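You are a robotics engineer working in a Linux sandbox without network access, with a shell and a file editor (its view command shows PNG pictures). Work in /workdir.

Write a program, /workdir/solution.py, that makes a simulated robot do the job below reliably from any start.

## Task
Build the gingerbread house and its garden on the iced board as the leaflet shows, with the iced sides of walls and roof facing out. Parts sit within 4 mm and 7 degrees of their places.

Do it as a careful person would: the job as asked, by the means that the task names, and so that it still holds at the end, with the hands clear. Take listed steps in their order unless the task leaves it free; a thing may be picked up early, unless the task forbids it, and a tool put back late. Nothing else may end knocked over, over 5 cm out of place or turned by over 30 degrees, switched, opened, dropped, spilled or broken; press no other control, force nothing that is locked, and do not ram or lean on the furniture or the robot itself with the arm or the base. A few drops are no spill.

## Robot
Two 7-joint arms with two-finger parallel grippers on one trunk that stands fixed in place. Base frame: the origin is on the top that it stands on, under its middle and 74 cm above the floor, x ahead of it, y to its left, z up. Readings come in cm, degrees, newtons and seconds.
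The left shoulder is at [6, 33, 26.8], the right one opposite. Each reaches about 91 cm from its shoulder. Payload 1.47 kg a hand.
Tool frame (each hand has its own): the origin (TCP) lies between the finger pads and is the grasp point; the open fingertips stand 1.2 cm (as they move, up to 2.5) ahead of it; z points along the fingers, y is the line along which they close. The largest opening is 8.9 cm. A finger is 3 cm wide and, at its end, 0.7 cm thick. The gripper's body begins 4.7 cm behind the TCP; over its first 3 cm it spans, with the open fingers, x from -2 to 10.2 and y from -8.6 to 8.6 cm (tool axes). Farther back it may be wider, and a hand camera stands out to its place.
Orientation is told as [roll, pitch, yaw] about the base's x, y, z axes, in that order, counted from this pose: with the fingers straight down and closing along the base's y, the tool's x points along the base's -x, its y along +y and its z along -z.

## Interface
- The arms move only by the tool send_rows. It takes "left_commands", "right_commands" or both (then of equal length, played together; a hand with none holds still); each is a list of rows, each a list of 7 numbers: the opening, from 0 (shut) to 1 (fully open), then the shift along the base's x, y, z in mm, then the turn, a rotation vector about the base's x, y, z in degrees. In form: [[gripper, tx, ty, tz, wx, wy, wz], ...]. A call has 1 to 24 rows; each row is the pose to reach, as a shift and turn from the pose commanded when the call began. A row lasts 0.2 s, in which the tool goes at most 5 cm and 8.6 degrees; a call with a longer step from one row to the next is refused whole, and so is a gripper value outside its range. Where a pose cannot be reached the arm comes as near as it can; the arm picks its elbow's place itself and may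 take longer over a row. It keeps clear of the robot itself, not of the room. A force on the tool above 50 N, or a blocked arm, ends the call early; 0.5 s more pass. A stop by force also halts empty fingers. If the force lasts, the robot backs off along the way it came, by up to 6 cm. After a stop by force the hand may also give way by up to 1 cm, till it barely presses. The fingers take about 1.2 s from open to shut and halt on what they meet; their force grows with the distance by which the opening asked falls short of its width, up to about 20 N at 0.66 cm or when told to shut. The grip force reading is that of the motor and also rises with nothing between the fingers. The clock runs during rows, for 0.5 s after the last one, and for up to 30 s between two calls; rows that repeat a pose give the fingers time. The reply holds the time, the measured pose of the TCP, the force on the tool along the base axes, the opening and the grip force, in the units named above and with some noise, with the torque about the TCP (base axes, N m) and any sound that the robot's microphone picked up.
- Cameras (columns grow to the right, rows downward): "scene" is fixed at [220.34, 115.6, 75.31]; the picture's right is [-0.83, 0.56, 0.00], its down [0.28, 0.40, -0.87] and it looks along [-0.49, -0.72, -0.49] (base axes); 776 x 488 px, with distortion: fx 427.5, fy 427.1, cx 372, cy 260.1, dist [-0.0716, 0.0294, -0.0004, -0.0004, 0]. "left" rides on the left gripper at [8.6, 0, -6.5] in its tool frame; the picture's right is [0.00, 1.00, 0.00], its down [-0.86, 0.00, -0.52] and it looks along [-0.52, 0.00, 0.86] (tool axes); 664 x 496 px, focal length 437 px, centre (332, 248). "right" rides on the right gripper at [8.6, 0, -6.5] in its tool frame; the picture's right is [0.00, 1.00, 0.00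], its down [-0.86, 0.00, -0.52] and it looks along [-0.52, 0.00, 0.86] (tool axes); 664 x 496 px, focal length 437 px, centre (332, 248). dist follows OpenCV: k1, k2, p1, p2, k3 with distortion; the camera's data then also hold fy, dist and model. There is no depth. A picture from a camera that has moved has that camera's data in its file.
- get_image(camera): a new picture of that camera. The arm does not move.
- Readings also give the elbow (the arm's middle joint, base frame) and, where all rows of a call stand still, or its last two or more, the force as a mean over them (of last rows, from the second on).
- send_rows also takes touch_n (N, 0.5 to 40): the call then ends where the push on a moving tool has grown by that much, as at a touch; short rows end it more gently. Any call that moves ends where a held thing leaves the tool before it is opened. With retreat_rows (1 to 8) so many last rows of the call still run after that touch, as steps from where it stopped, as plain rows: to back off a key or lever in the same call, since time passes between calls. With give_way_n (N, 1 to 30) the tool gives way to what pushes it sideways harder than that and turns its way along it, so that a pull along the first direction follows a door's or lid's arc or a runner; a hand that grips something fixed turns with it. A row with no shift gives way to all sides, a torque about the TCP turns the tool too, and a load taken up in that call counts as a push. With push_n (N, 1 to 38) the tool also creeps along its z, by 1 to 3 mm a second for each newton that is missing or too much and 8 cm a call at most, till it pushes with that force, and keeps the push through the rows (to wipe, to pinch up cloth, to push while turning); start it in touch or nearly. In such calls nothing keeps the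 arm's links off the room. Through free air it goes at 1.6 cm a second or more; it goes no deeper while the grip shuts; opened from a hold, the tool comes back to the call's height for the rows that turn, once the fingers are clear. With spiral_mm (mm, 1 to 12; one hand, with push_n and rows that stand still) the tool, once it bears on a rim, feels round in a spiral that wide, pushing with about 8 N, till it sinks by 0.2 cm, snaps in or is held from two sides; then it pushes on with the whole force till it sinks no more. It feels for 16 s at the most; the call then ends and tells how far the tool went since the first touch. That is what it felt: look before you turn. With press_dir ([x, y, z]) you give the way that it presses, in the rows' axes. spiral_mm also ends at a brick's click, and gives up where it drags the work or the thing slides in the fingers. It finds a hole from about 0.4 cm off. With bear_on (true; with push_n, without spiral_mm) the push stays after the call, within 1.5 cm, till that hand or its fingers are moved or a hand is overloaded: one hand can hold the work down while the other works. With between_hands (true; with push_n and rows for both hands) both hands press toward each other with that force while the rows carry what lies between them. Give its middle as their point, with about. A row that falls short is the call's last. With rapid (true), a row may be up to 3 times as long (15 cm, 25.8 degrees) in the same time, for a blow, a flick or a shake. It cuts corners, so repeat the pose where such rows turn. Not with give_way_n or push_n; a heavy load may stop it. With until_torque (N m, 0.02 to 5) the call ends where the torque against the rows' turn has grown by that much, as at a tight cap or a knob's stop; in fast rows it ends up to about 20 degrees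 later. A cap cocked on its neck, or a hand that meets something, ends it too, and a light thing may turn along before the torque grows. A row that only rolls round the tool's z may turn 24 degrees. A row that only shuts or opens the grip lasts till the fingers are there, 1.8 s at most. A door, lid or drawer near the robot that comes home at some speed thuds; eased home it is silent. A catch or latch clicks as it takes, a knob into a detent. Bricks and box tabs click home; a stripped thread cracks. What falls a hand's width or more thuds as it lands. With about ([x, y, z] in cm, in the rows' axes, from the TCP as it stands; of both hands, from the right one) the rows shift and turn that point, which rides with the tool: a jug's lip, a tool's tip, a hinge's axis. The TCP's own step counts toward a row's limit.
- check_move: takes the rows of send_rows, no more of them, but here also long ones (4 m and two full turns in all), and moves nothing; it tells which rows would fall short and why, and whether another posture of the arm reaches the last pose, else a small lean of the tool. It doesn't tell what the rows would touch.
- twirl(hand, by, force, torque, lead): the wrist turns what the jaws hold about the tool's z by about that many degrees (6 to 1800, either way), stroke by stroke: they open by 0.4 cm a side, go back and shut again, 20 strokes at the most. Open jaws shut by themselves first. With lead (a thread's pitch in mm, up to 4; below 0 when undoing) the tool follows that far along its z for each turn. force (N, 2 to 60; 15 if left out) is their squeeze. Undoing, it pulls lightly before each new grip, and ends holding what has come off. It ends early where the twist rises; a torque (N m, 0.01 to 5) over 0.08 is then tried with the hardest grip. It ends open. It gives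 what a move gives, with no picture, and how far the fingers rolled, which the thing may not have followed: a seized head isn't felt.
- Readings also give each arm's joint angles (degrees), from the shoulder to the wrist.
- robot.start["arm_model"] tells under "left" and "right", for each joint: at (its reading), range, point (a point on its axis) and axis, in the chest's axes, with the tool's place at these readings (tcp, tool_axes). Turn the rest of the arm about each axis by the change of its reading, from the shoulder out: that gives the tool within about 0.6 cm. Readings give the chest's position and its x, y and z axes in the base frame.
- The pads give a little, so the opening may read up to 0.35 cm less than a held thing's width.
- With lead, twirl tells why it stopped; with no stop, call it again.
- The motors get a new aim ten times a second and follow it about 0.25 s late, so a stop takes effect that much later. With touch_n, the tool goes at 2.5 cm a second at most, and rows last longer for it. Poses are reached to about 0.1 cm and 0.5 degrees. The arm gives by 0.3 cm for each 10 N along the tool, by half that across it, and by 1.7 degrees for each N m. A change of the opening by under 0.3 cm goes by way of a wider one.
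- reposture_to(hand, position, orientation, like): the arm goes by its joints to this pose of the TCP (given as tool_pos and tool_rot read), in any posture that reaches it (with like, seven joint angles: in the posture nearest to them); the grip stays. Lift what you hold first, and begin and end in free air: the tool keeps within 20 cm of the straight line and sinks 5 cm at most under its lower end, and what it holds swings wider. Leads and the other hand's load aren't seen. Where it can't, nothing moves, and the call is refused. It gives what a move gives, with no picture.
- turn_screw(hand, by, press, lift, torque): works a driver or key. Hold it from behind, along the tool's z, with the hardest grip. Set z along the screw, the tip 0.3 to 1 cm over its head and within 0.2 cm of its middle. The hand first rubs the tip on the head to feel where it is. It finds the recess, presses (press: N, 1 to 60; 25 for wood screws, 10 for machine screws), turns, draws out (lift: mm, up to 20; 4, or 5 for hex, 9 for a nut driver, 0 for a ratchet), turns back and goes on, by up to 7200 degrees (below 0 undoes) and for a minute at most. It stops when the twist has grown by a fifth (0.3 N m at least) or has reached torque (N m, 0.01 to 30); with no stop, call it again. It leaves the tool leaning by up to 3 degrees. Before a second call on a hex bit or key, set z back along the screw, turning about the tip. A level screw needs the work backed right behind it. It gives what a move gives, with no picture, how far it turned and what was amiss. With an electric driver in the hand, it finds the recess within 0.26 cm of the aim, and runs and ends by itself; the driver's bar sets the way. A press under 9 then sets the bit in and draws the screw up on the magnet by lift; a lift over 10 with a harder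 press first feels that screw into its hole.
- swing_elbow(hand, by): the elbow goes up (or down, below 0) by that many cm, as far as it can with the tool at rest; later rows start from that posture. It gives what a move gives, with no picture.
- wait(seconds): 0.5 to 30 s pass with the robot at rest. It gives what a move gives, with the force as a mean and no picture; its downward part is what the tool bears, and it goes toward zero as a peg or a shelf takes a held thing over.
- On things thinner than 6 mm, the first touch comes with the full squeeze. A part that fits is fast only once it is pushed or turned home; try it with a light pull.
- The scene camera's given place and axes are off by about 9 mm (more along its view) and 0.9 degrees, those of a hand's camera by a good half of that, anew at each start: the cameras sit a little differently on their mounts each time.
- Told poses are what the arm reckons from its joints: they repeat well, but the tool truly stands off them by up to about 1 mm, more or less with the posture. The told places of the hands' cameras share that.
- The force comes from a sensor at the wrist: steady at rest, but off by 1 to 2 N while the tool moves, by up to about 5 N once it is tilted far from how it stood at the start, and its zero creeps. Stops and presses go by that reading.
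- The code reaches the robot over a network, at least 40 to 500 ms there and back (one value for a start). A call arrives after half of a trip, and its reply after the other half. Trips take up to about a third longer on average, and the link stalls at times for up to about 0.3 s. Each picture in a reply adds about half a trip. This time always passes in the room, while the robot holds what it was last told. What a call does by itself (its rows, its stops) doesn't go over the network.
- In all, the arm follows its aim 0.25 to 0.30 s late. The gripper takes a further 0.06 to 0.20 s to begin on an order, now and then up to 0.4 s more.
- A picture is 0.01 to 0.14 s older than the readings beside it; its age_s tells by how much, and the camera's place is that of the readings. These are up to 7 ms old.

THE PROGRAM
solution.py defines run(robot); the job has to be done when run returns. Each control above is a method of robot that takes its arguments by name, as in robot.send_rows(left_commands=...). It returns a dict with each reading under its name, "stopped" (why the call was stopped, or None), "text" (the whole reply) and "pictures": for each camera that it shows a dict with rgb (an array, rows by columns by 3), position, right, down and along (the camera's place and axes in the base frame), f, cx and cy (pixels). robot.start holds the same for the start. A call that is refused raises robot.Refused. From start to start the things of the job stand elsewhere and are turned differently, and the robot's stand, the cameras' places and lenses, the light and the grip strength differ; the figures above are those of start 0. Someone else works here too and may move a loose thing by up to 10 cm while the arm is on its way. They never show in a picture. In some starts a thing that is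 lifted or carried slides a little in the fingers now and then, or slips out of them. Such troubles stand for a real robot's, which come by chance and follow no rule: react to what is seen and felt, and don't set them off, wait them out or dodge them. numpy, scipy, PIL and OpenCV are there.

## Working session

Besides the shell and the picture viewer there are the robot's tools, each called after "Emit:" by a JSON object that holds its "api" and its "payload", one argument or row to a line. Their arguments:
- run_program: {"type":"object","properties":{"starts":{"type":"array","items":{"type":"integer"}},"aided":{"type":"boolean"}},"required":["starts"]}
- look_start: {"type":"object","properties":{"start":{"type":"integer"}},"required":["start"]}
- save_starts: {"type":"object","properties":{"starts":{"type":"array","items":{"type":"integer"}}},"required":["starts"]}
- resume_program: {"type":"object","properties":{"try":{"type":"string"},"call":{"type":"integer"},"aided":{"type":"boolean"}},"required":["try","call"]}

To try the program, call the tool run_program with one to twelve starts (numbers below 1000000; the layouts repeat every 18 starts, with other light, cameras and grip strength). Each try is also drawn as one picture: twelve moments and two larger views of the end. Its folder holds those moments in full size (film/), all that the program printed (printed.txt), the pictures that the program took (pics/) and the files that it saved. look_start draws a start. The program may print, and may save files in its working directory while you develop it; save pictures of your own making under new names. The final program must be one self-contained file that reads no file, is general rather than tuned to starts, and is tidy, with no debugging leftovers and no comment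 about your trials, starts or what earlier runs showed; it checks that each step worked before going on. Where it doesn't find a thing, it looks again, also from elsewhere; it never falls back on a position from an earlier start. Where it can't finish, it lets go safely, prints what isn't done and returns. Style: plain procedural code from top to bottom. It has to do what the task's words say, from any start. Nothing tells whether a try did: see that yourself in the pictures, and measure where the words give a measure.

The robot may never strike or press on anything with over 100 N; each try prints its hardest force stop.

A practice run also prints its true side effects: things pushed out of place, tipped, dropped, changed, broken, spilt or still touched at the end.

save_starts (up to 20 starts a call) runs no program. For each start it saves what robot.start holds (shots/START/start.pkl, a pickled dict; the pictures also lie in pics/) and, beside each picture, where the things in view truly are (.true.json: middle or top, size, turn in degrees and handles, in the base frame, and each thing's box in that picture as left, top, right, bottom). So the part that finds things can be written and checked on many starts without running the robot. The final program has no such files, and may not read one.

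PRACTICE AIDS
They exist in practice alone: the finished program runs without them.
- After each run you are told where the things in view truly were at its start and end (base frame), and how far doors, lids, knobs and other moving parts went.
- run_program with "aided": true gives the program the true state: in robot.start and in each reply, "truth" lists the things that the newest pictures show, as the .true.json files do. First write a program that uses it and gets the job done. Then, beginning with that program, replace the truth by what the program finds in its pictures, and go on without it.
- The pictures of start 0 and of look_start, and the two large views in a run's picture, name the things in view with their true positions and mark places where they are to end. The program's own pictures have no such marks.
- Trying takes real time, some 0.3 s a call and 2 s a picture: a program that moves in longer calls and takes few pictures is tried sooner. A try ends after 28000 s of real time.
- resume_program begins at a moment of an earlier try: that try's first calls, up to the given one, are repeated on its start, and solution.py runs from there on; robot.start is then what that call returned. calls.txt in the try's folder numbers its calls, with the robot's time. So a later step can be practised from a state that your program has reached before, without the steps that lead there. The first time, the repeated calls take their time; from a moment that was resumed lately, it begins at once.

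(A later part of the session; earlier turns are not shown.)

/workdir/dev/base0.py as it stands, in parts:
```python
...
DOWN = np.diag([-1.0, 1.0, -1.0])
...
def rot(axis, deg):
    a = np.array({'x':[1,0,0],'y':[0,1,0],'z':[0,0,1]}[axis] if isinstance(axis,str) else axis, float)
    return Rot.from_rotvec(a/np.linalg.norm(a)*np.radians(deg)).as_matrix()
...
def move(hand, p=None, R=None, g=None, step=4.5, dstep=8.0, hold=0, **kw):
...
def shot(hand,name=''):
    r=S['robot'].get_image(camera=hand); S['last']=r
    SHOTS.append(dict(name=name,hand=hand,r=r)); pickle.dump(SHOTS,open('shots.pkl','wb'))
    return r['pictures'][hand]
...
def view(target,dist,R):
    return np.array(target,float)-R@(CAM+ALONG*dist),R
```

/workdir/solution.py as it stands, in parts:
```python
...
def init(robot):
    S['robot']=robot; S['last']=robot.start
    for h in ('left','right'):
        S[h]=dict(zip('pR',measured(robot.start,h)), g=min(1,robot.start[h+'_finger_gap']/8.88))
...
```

View /workdir/v/a.png

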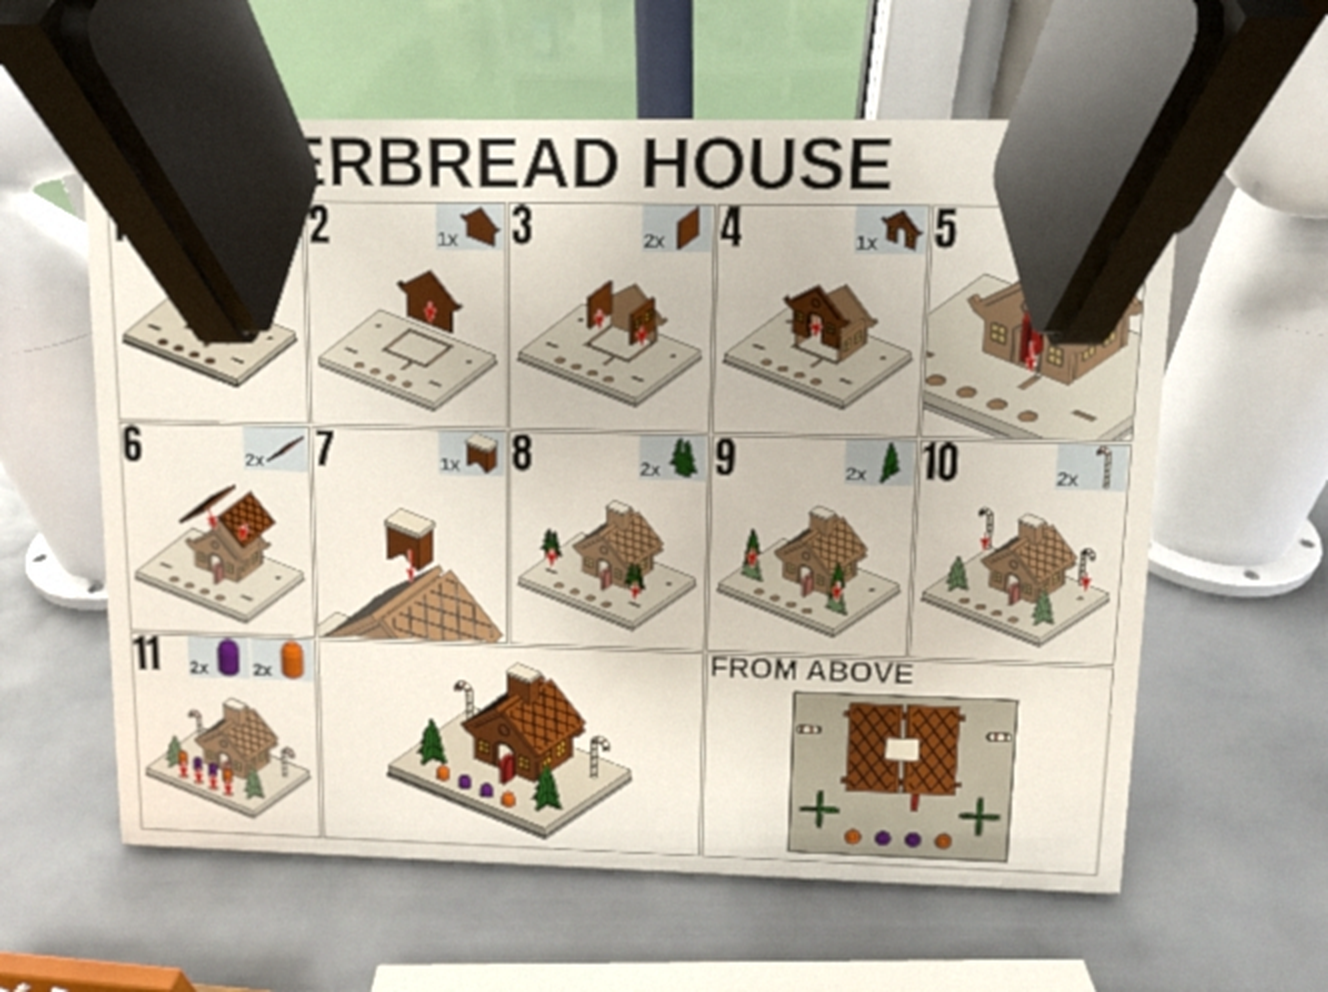

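View /workdir/v/m.png

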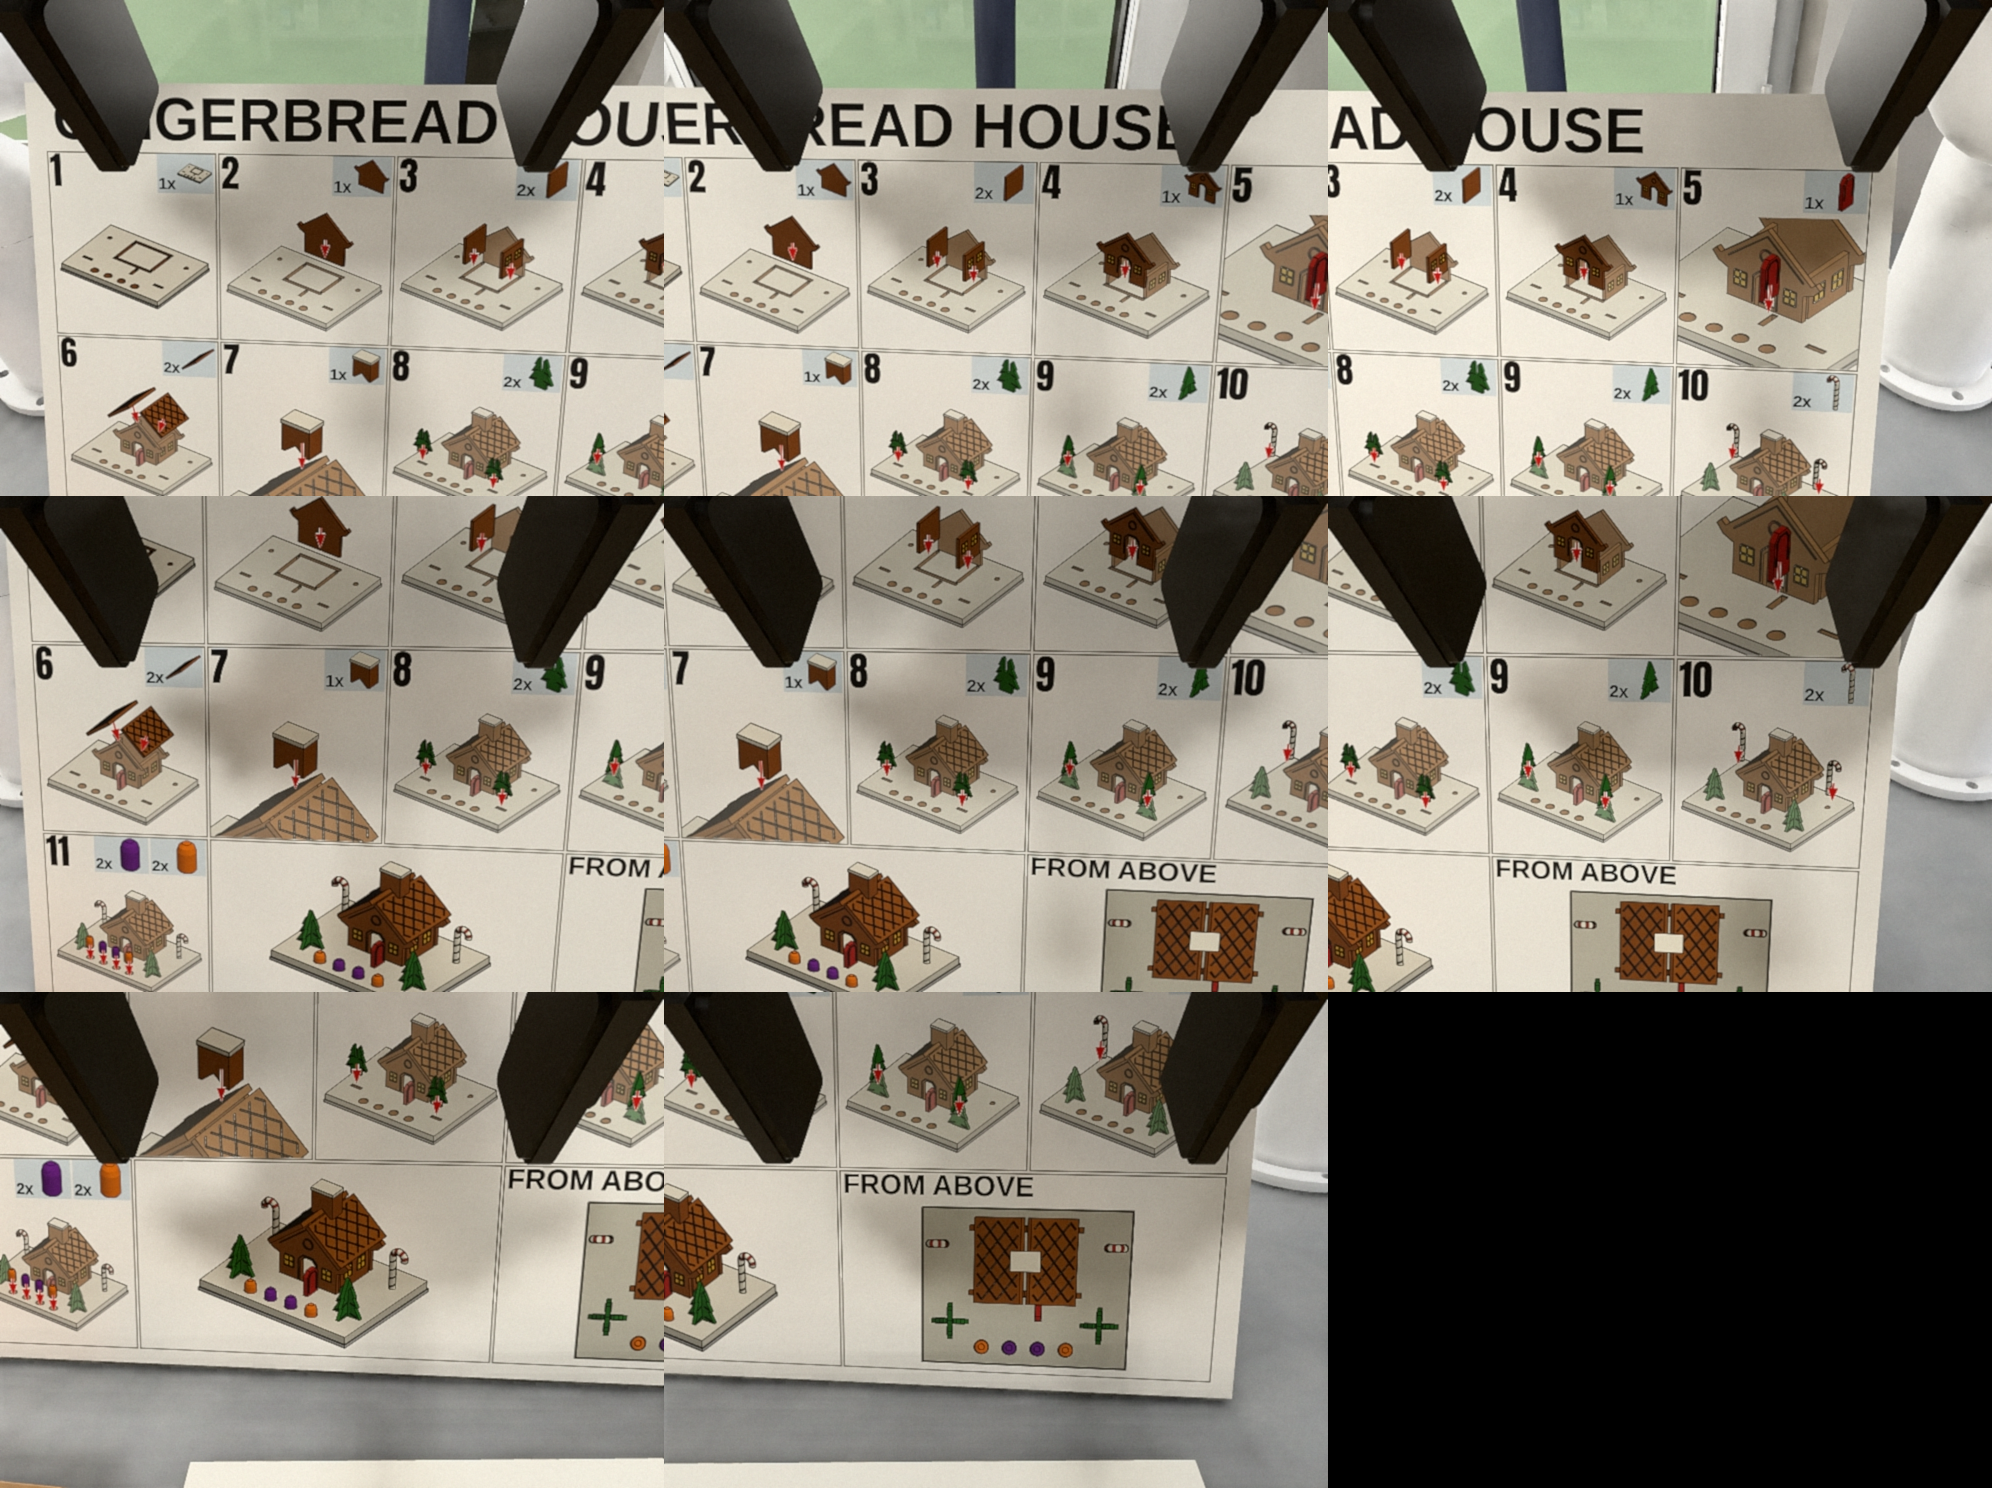

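```bash
cd /workdir && cat dev/base0.py > solution.py; cat >> solution.py <<'E'
def go(hand,tgt,dist,yaw,pitch=0,name='',roll=0):
    p,R=view(tgt,dist,rot('z',yaw)@rot('y',pitch)@rot('x',roll)@DOWN)
    r=move(hand,p,R,hold=1)
    print(name,np.round(p,1),r[hand+'_tool_pos'],r[hand+'_joint angles'],r['time_s'])
    shot(hand,name)
def run(robot):
    B=[43,2,1.8]
    go('right',B,33,0,0,'b')
    go('right',B,30,45,25,'b')
    go('right',B,32,90,0,'b')
    go('right',B,30,135,10,'b',15)
    go('right',B,30,175,0,'b')
    go('right',B,26,175,28,'b')
    go('right',B,30,225,0,'b')
    go('right',B,32,265,0,'b')
    go('right',[40,2,1.8],16,175,10,'bc')
    go('right',[48,7,1.8],15,175,10,'bc')
    go('right',[40,9,1.8],15,175,10,'bc')
    go('right',[48,-4,1.8],15,175,10,'bc')
    go('right',[43,-10,10],30,175,10,'x')
    go('right',[43,-28,4],36,175,25,'h')
    go('right',[43,-28,4],33,175,0,'h')
    go('right',[42,-35,7],24,175,-30,'h')
    go('right',[43,-21,5],24,175,-30,'h')
    go('right',[43,-28,4],33,130,0,'h')
    go('right',[43,-28,4],36,85,0,'h')
    go('right',[43,-28,4],33,40,0,'h')
    go('right',[38,-33,6],26,50,-15,'h')
    move('right',[45,-25,30],rot('z',90)@DOWN)
    go('left',B,33,0,0,'b')
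    go('left',B,30,-45,25,'b')
    go('left',B,32,-90,0,'b')
    go('left',B,30,-135,10,'b',15)
    go('left',B,30,-175,0,'b')
    go('left',B,26,-175,28,'b')
    go('left',B,30,-225,0,'b')
    go('left',[45,31,2],30,-180,25,'g')
    go('left',[42,25,4],18,-180,-25,'g')
    go('left',[48,33,4],18,-180,-25,'g')
    go('left',[46,50,2],18,-150,-15,'c')
    go('left',[46,50,2],18,-130,25,'c')
    go('left',[46,50,2],18,-60,-15,'c')
    go('left',[45,31,2],30,-60,0,'g')
    go('left',[40,25,4],18,-10,-20,'g')
    move('left',[45,25,30],rot('z',-90)@DOWN)
    move('right',[45,-5,22],rot('z',90)@DOWN)
    go('left',[45,-5,27],30,-90,-59,'f')
    for g in (0.6,0.3,0.08):
        move('right',g=g,hold=3); shot('left','f'); shot('right','own')
    move('right',[45,-5,22],rot('z',180)@DOWN); shot('left','f')
    move('right',g=1,hold=3); shot('left','f')
    move('right',g=0.08,hold=3)
    go('left',[45,-5,22],19,-90,-59,'f')
    move('right',[45,-5,22],rot('z',90)@DOWN); shot('left','f')
E
```

```text
(no output)
```

Emit:
{"api": "run_program", "payload": {
  "starts": [1],
  "aided": true
}}

```text
start 1: the program crashed; ended at 0 s after 0 calls; force stops 0; side effects: none; picture: runs/003_start1/film.png
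truly, at the start (base frame, cm): iced board middle [43.0, 2.0, 0.9], turned 90.0 degrees; gable with doorway middle [42.0, -34.9, 6.2], turned 85.0 degrees; gable with window middle [34.5, -34.2, 6.2], turned 85.0 degrees; red door cookie middle [45.0, 34.5, 3.2], turned 90.0 degrees; chimney cookie middle [44.9, 47.7, 2.1], turned 137.0 degrees; side wall cookie middle [49.9, -35.6, 3.8], turned 85.0 degrees; roof cookie middle [43.3, -20.9, 4.4], turned 85.0 degrees; tree cookie with a foot middle [44.5, 21.5, 3.6], turned 90.0 degrees; tree cookie with a tip middle [38.5, 21.5, 3.8], turned 90.0 degrees; candy cane middle [30.1, 43.3, 0.5], turned -156.0 degrees; side wall cookie middle [51.3, -21.7, 3.8], turned 85.0 degrees; roof cookie middle [35.8, -20.2, 4.4], turned 85.0 degrees; tree cookie with a foot middle [44.5, 28.0, 3.6], turned 90.0 degrees; tree cookie with a tip middle [38.5, 28.0, 3.8], turned 90.0 degrees; candy cane middle [48.8, 54.8, 0.5], turned -89.0 degrees; gumdrop middle [53.5, 28.0, 3.3], turned 90.0 degrees
truly, at the end (base frame, cm): iced board middle [43.0, 2.0, 0.9], turned 90.0 degrees; gable with doorway middle [42.0, -34.9, 6.2], turned 85.0 degrees; gable with window middle [34.5, -34.2, 6.2], turned 85.0 degrees; red door cookie middle [45.0, 34.5, 3.2], turned 90.0 degrees; chimney cookie middle [44.9, 47.7, 2.1], turned 137.0 degrees; side wall cookie middle [49.9, -35.6, 3.8], turned 85.0 degrees; roof cookie middle [43.3, -20.9, 4.4], turned 85.0 degrees; tree cookie with a foot middle [44.5, 21.5, 3.6], turned 90.0 degrees; tree cookie with a tip middle [38.5, 21.5, 3.8], turned 90.0 degrees; candy cane middle [30.1, 43.3, 0.5], turned -156.0 degrees; side wall cookie middle [51.3, -21.7, 3.8], turned 85.0 degrees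; roof cookie middle [35.8, -20.2, 4.4], turned 85.0 degrees; tree cookie with a foot middle [44.5, 28.0, 3.6], turned 90.0 degrees; tree cookie with a tip middle [38.5, 28.0, 3.8], turned 90.0 degrees; candy cane middle [48.8, 54.8, 0.5], turned -89.0 degrees; gumdrop middle [53.5, 28.0, 3.3], turned 90.0 degrees
Traceback (most recent call last):
  File "solution.py", line 51, in run
    go('right',B,33,0,0,'b')
    ~~^^^^^^^^^^^^^^^^^^^^^^
  File "solution.py", line 46, in go
    r=move(hand,p,R,hold=1)
  File "solution.py", line 15, in move
    robot=S['robot']; a=S[hand]
          ~^^^^^^^^^
KeyError: 'robot'
```

```bash
cd /workdir && python3 - <<'E'
s=open('solution.py').read()
s=s.replace("def run(robot):\n","def run(robot):\n    init(robot)\n")
s=s.replace("    p,R=view(tgt,dist,rot('z',yaw)@rot('y',pitch)","    if hand=='right': yaw=-yaw\n    p,R=view(tgt,dist,rot('z',yaw)@rot('y',pitch)")
s=s.replace("move('right',[45,-25,30],rot('z',90)","move('right',[45,-35,30],rot('z',-90)").replace("[45,-5,22],rot('z',90)","[45,-5,22],rot('z',-90)").replace("rot('z',180)","rot('z',-179.9)")
open('solution.py','w').write(s)
E
```

```text
(no output)
```

Emit:
{"api": "run_program", "payload": {
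  "starts": [1],
  "aided": true
}}

```text
start 1: the program ran to its end; ended at 123 s after 95 calls; force stops 0; side effects: none; picture: runs/004_start1/film.png
truly, at the start (base frame, cm): iced board middle [43.0, 2.0, 0.9], turned 90.0 degrees; gable with doorway middle [42.0, -34.9, 6.2], turned 85.0 degrees; gable with window middle [34.5, -34.2, 6.2], turned 85.0 degrees; red door cookie middle [45.0, 34.5, 3.2], turned 90.0 degrees; chimney cookie middle [44.9, 47.7, 2.1], turned 137.0 degrees; side wall cookie middle [49.9, -35.6, 3.8], turned 85.0 degrees; roof cookie middle [43.3, -20.9, 4.4], turned 85.0 degrees; tree cookie with a foot middle [44.5, 21.5, 3.6], turned 90.0 degrees; tree cookie with a tip middle [38.5, 21.5, 3.8], turned 90.0 degrees; candy cane middle [30.1, 43.3, 0.5], turned -156.0 degrees; side wall cookie middle [51.3, -21.7, 3.8], turned 85.0 degrees; roof cookie middle [35.8, -20.2, 4.4], turned 85.0 degrees; tree cookie with a foot middle [44.5, 28.0, 3.6], turned 90.0 degrees; tree cookie with a tip middle [38.5, 28.0, 3.8], turned 90.0 degrees; candy cane middle [48.8, 54.8, 0.5], turned -89.0 degrees; gumdrop middle [53.5, 28.0, 3.3], turned 90.0 degrees
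truly, at the end (base frame, cm): iced board middle [43.0, 2.0, 0.9], turned 90.0 degrees; gable with doorway middle [42.0, -34.9, 6.2], turned 85.0 degrees; gable with window middle [34.5, -34.2, 6.2], turned 85.0 degrees; red door cookie middle [45.0, 34.5, 3.2], turned 90.0 degrees; chimney cookie middle [44.9, 47.7, 2.1], turned 137.0 degrees; side wall cookie middle [49.9, -35.6, 3.8], turned 85.0 degrees; roof cookie middle [43.3, -20.9, 4.4], turned 85.0 degrees; tree cookie with a foot middle [44.5, 21.5, 3.6], turned 90.0 degrees; tree cookie with a tip middle [38.5, 21.5, 3.8], turned 90.0 degrees; candy cane middle [30.1, 43.3, 0.5], turned -156.0 degrees; side wall cookie middle [51.3, -21.7, 3.8], turned 85.0 degrees; roof cookie middle [35.8, -20.2, 4.4], turned 85.0 degrees; tree cookie with a foot middle [44.5, 28.0, 3.6], turned 90.0 degrees; tree cookie with a tip middle [38.5, 28.0, 3.8], turned 90.0 degrees; candy cane middle [48.8, 54.8, 0.5], turned -89.0 degrees; gumdrop middle [53.5, 28.0, 3.3], turned 90.0 degrees
.1
bc [46.1 -4.2  7.9] [46.12, -4.19, 7.88] [43.1, 13.1, -6.3, 130.6, -8.1, 28.1, 39.0] 28.2
x [46.4 -9.7 30.1] [46.43, -9.67, 30.12] [39.3, -9.5, -6.8, 117.6, -6.4, 63.1, 29.9] 30.6
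h [ 41.8 -28.1  30.3] [41.72, -28.08, 30.34] [30.9, -45.5, -18.0, 148.8, -21.9, 51.9, 20.1] 33.6
h [ 51.4 -27.3  25.8] [51.39, -27.25, 25.81] [39.0, -4.1, -31.0, 116.0, -2.0, 67.4, 3.6] 35.6
h [ 52.3 -34.1  17.3] [52.26, -34.09, 17.3] [25.9, 30.1, -33.0, 89.7, 9.6, 94.2, -14.5] 37.8
h [ 53.3 -20.1  15.3] [53.25, -20.03, 15.32] [33.7, 35.9, -28.0, 82.7, 16.5, 95.6, -1.8] 39.8
h [ 48.4 -21.5  25.8] [48.34, -21.5, 25.84] [41.9, -7.7, -25.3, 119.6, -3.7, 67.4, -32.0] 42.5
h [ 42.1 -18.1  28.3] [42.11, -18.07, 28.32] [51.0, -19.1, -25.0, 125.2, -8.2, 72.1, -65.4] 45.7
h [ 36.5 -22.6  25.8] [36.51, -22.48, 25.73] [54.3, -35.2, -28.8, 139.6, -17.1, 72.7, -105.0] 48.2
h [ 32.4 -26.3  20. ] [32.41, -26.26, 19.94] [45.5, -46.2, -18.0, 158.9, -30.4, 66.8, -85.0] 50.0
b [34.6  2.  23.6] [35.06, 6.2, 23.78] [-52.3, -68.1, 63.4, 125.0, 56.8, 97.3, 175.3] 55.1
b [44.3  0.7 22.1] [44.84, 4.91, 22.37] [-91.6, -54.8, 96.2, 82.7, 38.8, 108.8, 140.4] 57.7
b [43.   9.9 22.7] [43.51, 14.13, 22.92] [-57.5, -38.6, 70.3, 124.3, 37.5, 74.7, 86.3] 60.3
b [42.   8.  21.3] [42.54, 12.19, 21.52] [-33.4, -40.9, 60.1, 142.1, 42.2, 48.9, 43.6] 62.9
b [49.9  2.6 21. ] [50.43, 6.8, 21.33] [-88.1, -23.3, 110.0, 106.8, 23.6, 66.8, 18.7] 65.4
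b [39.9  1.7 18. ] [40.32, 5.94, 18.3] [-23.7, -34.4, 69.6, 145.9, 20.2, 30.3, 36.3] 67.4
b [47.9 -2.9 21. ] [48.43, 1.32, 21.27] [-20.8, 26.2, 67.6, 103.4, -25.9, 68.2, 9.8] 70.2
g [43.1 31.  22.3] [43.57, 35.18, 22.56] [-35.8, -40.4, 31.7, 155.9, 36.9, 39.5, -31.0] 73.2
g [46.4 25.  11.8] [46.99, 29.23, 12.04] [-43.8, 26.0, 53.7, 112.5, -16.4, 77.9, 18.8] 75.8
g [52.4 33.  11.8] [52.88, 37.23, 12.05] [-42.0, 36.2, 47.4, 96.3, -23.7, 85.3, 13.0] 77.7
c [48.6 51.5 10.4] [49.04, 55.69, 10.75] [-63.2, 28.3, 40.4, 105.6, -17.6, 68.5, 14.9] 80.0
c [44.  47.6 10.4] [44.47, 51.82, 10.66] [-72.7, -7.1, 46.4, 153.7, -31.0, 9.6, 54.1] 82.5
c [44.5 52.6 10.4] [45.04, 56.83, 10.69] [-75.7, 11.7, 39.5, 128.1, 10.6, 45.2, 75.6] 85.7
g [41.6 37.  21.2] [42.05, 41.14, 21.39] [-64.2, -27.2, 46.3, 137.0, 21.5, 64.4, 88.8] 87.9
g [36.4 25.6 12.1] [36.83, 29.83, 12.44] [-39.1, -52.9, 54.9, 169.1, 66.7, 45.1, 130.4] 90.6
f [45. 15. 31.] [45.53, 19.24, 31.29] [-39.5, -12.3, 27.3, 128.7, 61.9, 88.3, 58.6] 99.3
f [45.  4. 26.] [45.42, 8.15, 26.3] [-33.8, -10.1, 40.9, 134.0, 73.0, 71.3, 58.7] 119.2
```

```bash
cd /workdir && cat > dev/util.py <<'E'
import pickle,numpy as np,cv2
from PIL import Image
def load(run): return pickle.load(open(f'/workdir/runs/{run}/shots.pkl','rb'))
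def pic(s): return s['r']['pictures'][s['hand']]
def mont(ims,out='/workdir/v/m.png',cols=3,scale=1.0,labels=None):
    ims=[np.ascontiguousarray(cv2.resize(i,None,fx=scale,fy=scale,interpolation=cv2.INTER_AREA if scale<1 else cv2.INTER_CUBIC)) for i in ims]
    w=max(i.shape[1] for i in ims);h=max(i.shape[0] for i in ims)
    rows=(len(ims)+cols-1)//cols
    M=np.zeros((h*rows,w*cols,3),np.uint8)
    for k,i in enumerate(ims):
        if i.ndim==2: i=np.dstack([i]*3)
        if labels is not None: cv2.putText(i,str(labels[k]),(4,16),0,0.55,(0,255,255),2)
        M[(k//cols)*h:(k//cols)*h+i.shape[0],(k%cols)*w:(k%cols)*w+i.shape[1]]=i
    Image.fromarray(M).save(out)
E
python3 - <<'E'
import sys; sys.path.insert(0,'dev')
from util import *
S=load('004_start1')
print(len(S)); print(S[22]['r']['text'][-300:])
idx=[0,1,8,9,10,11,13,15,16,18,20,29]
mont([pic(S[i])['rgb'][::-1,::-1] for i in idx],labels=idx,cols=3,scale=0.95)
idx=[30,31,32,33,34,36,37,42,43,44,46,47]
mont([pic(S[i])['rgb'][::-1,::-1] for i in idx],'v/a.png',labels=idx,cols=3,scale=0.95)
E
```

```text
47
takenTraceback (most recent call last):
  File "<stdin>", line 8, in <module>
IndexError: list index out of range
```

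View /workdir/v/m.png

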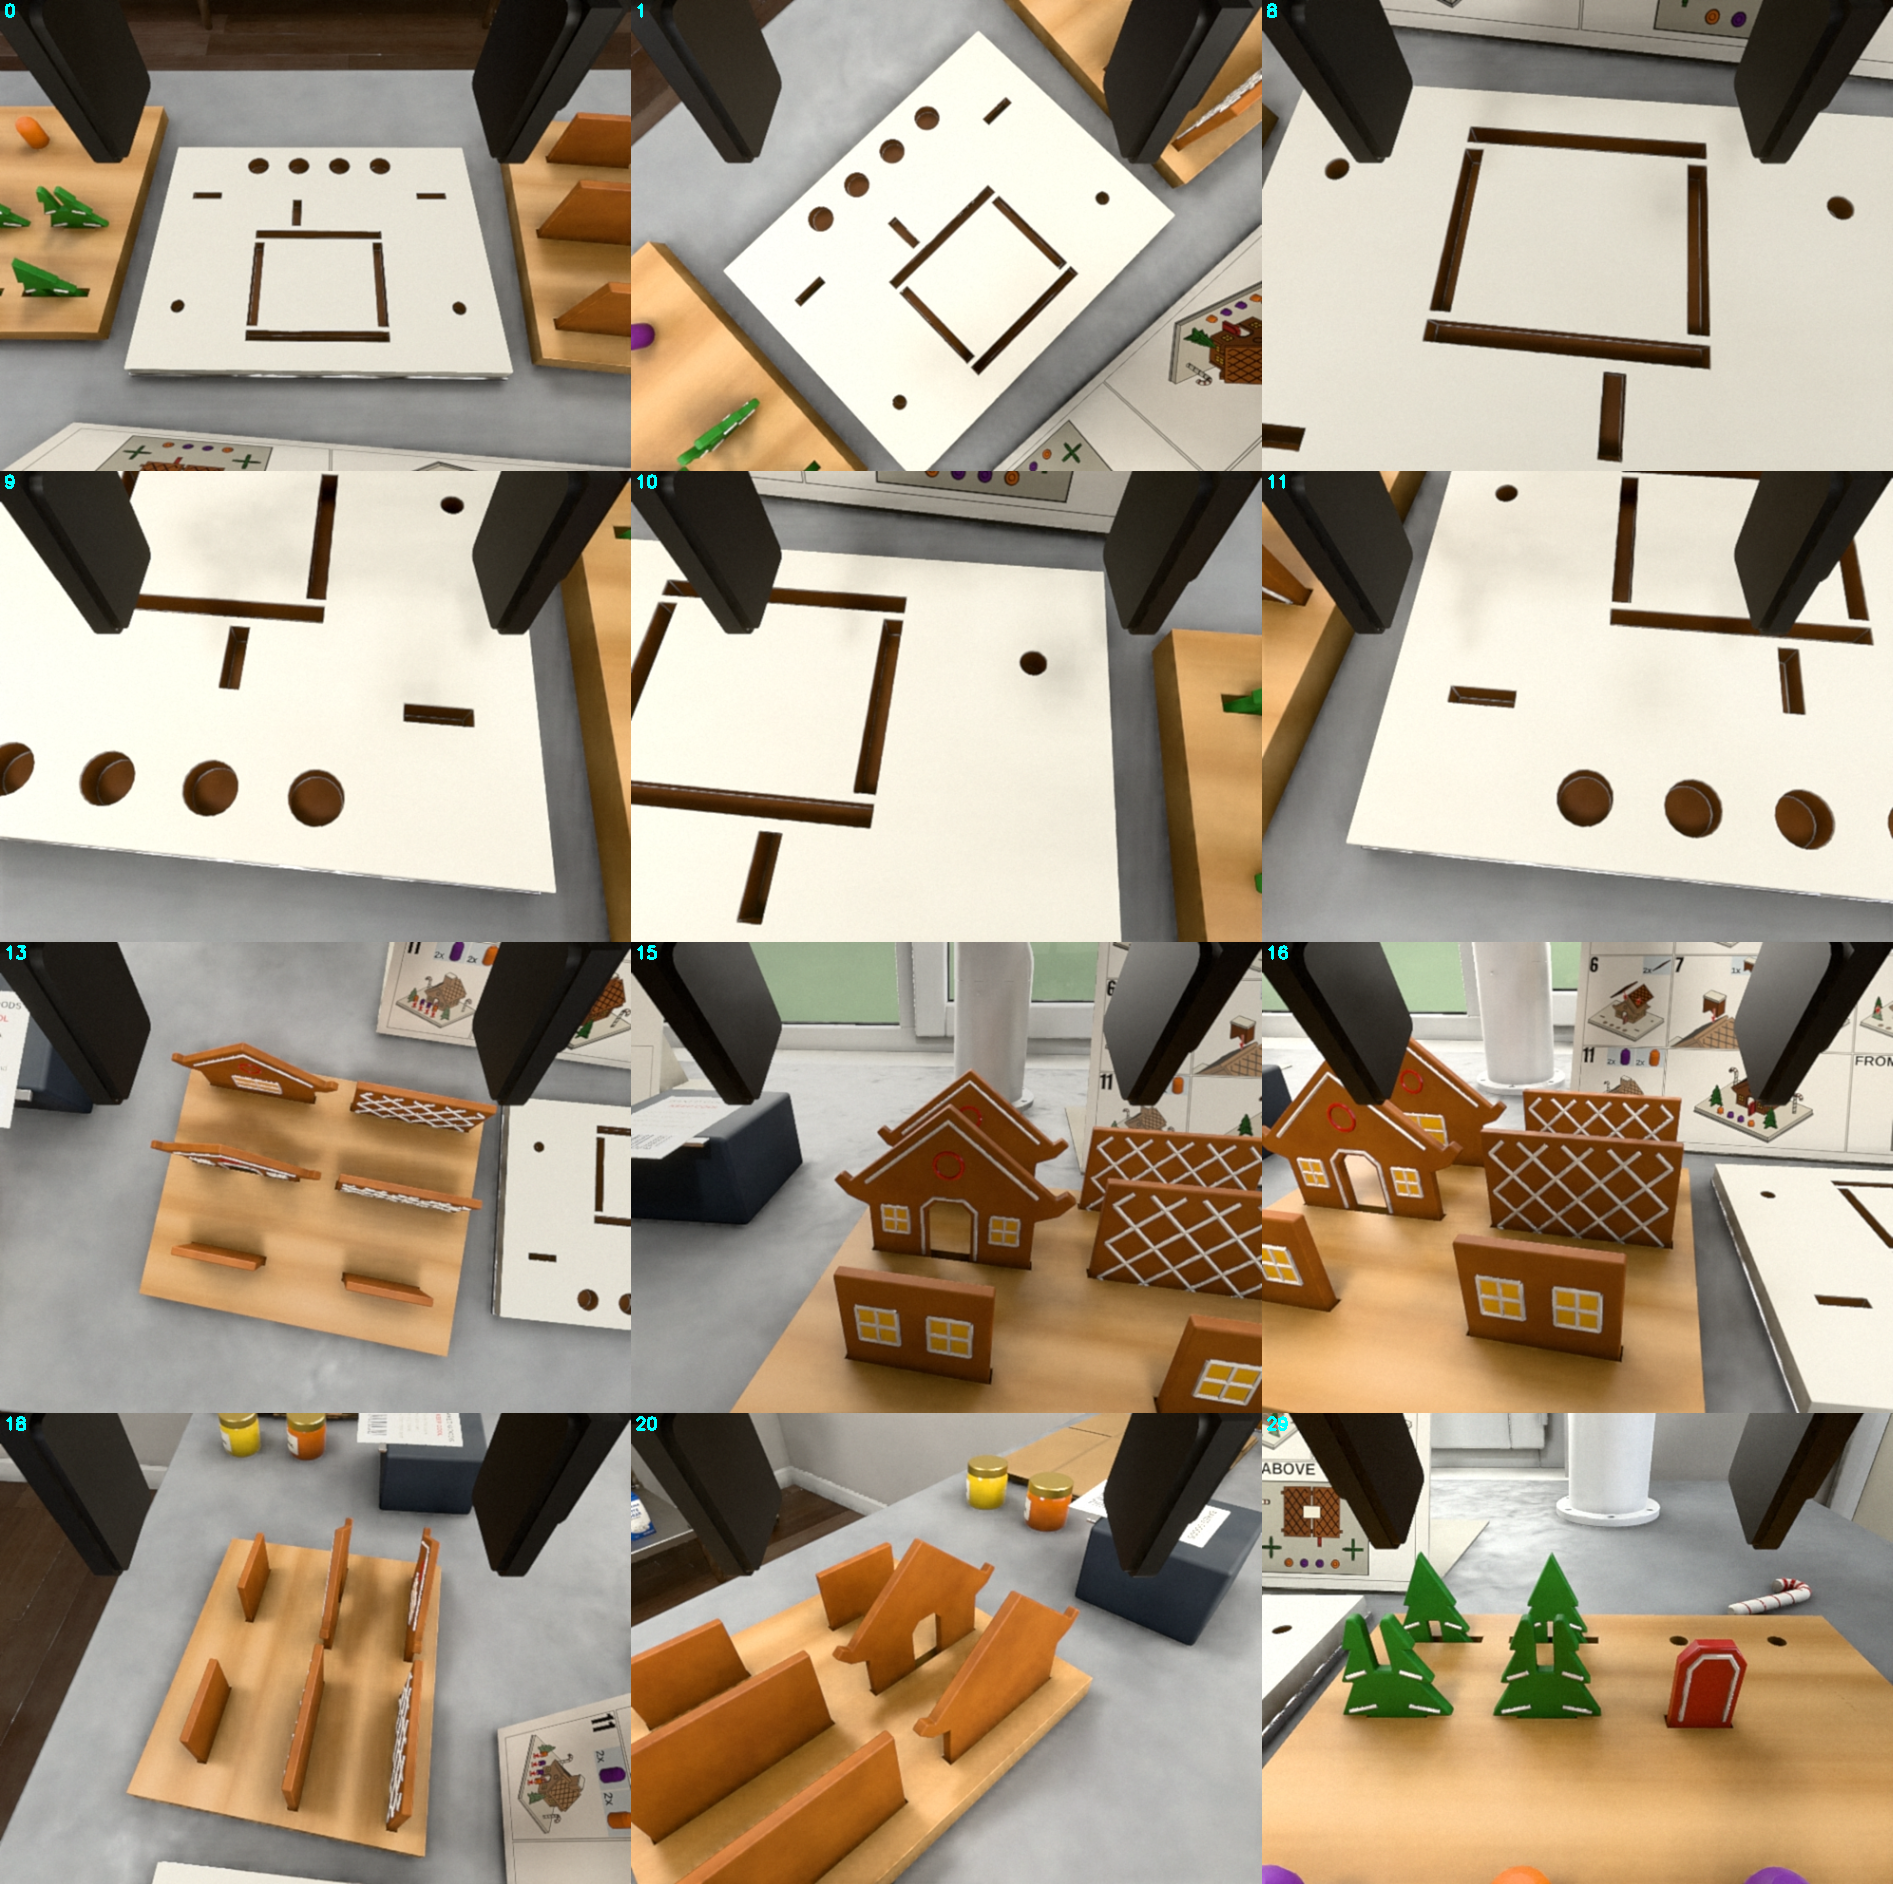

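View /workdir/v/a.png

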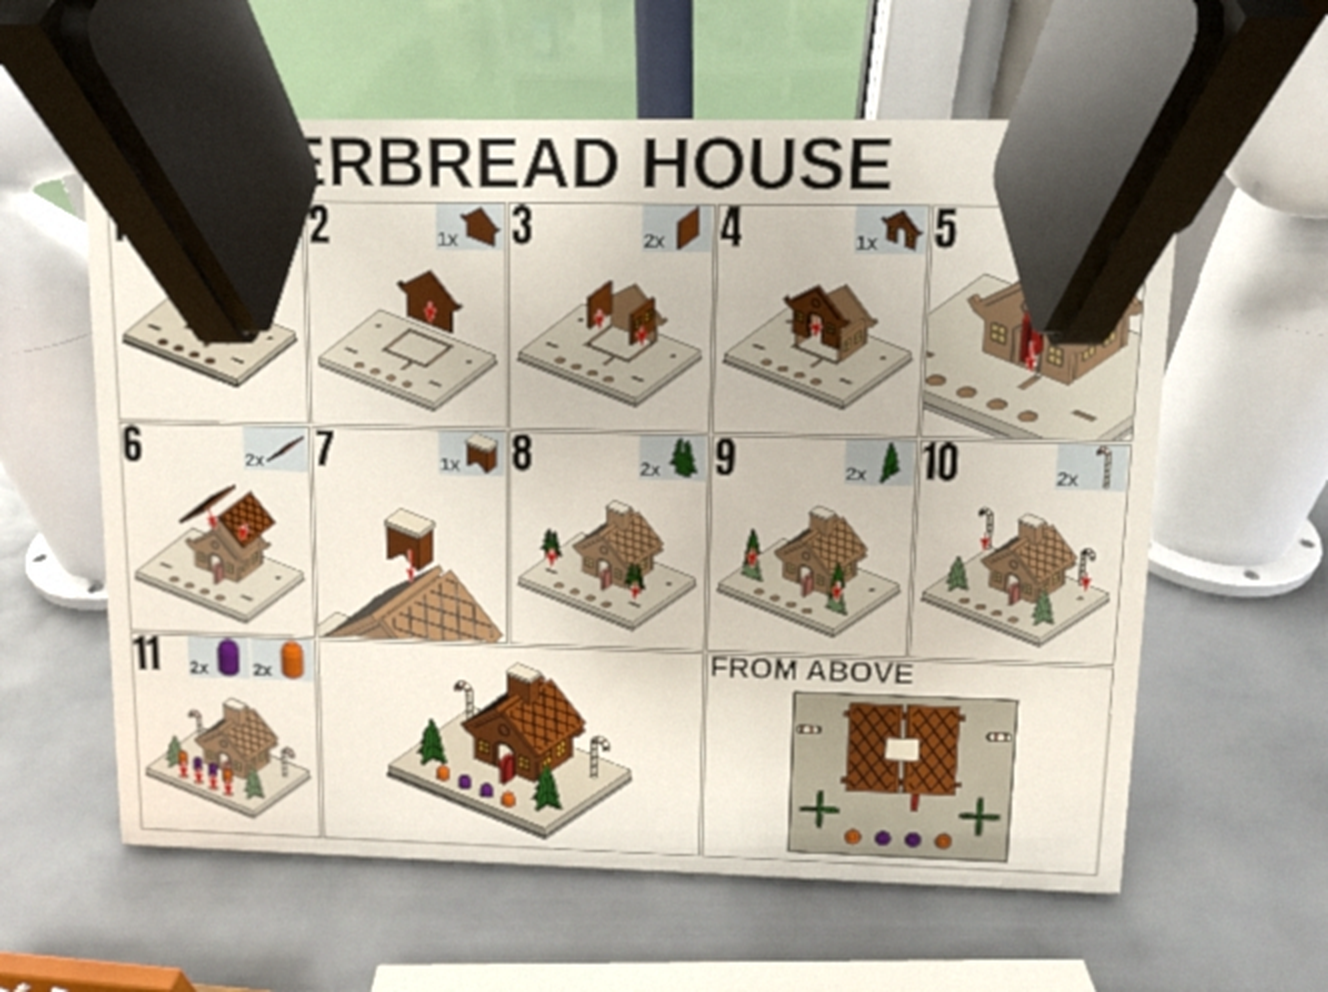

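```bash
cd /workdir && python3 - <<'E'
import sys; sys.path.insert(0,'dev')
from util import *
S=load('004_start1')
idx=[30,31,32,33,35,36,41,42,43,44,45,46]
mont([pic(S[i])['rgb'][::-1,::-1] for i in idx],'v/a.png',labels=idx,cols=3,scale=0.9)
E
```

```text
(no output)
```

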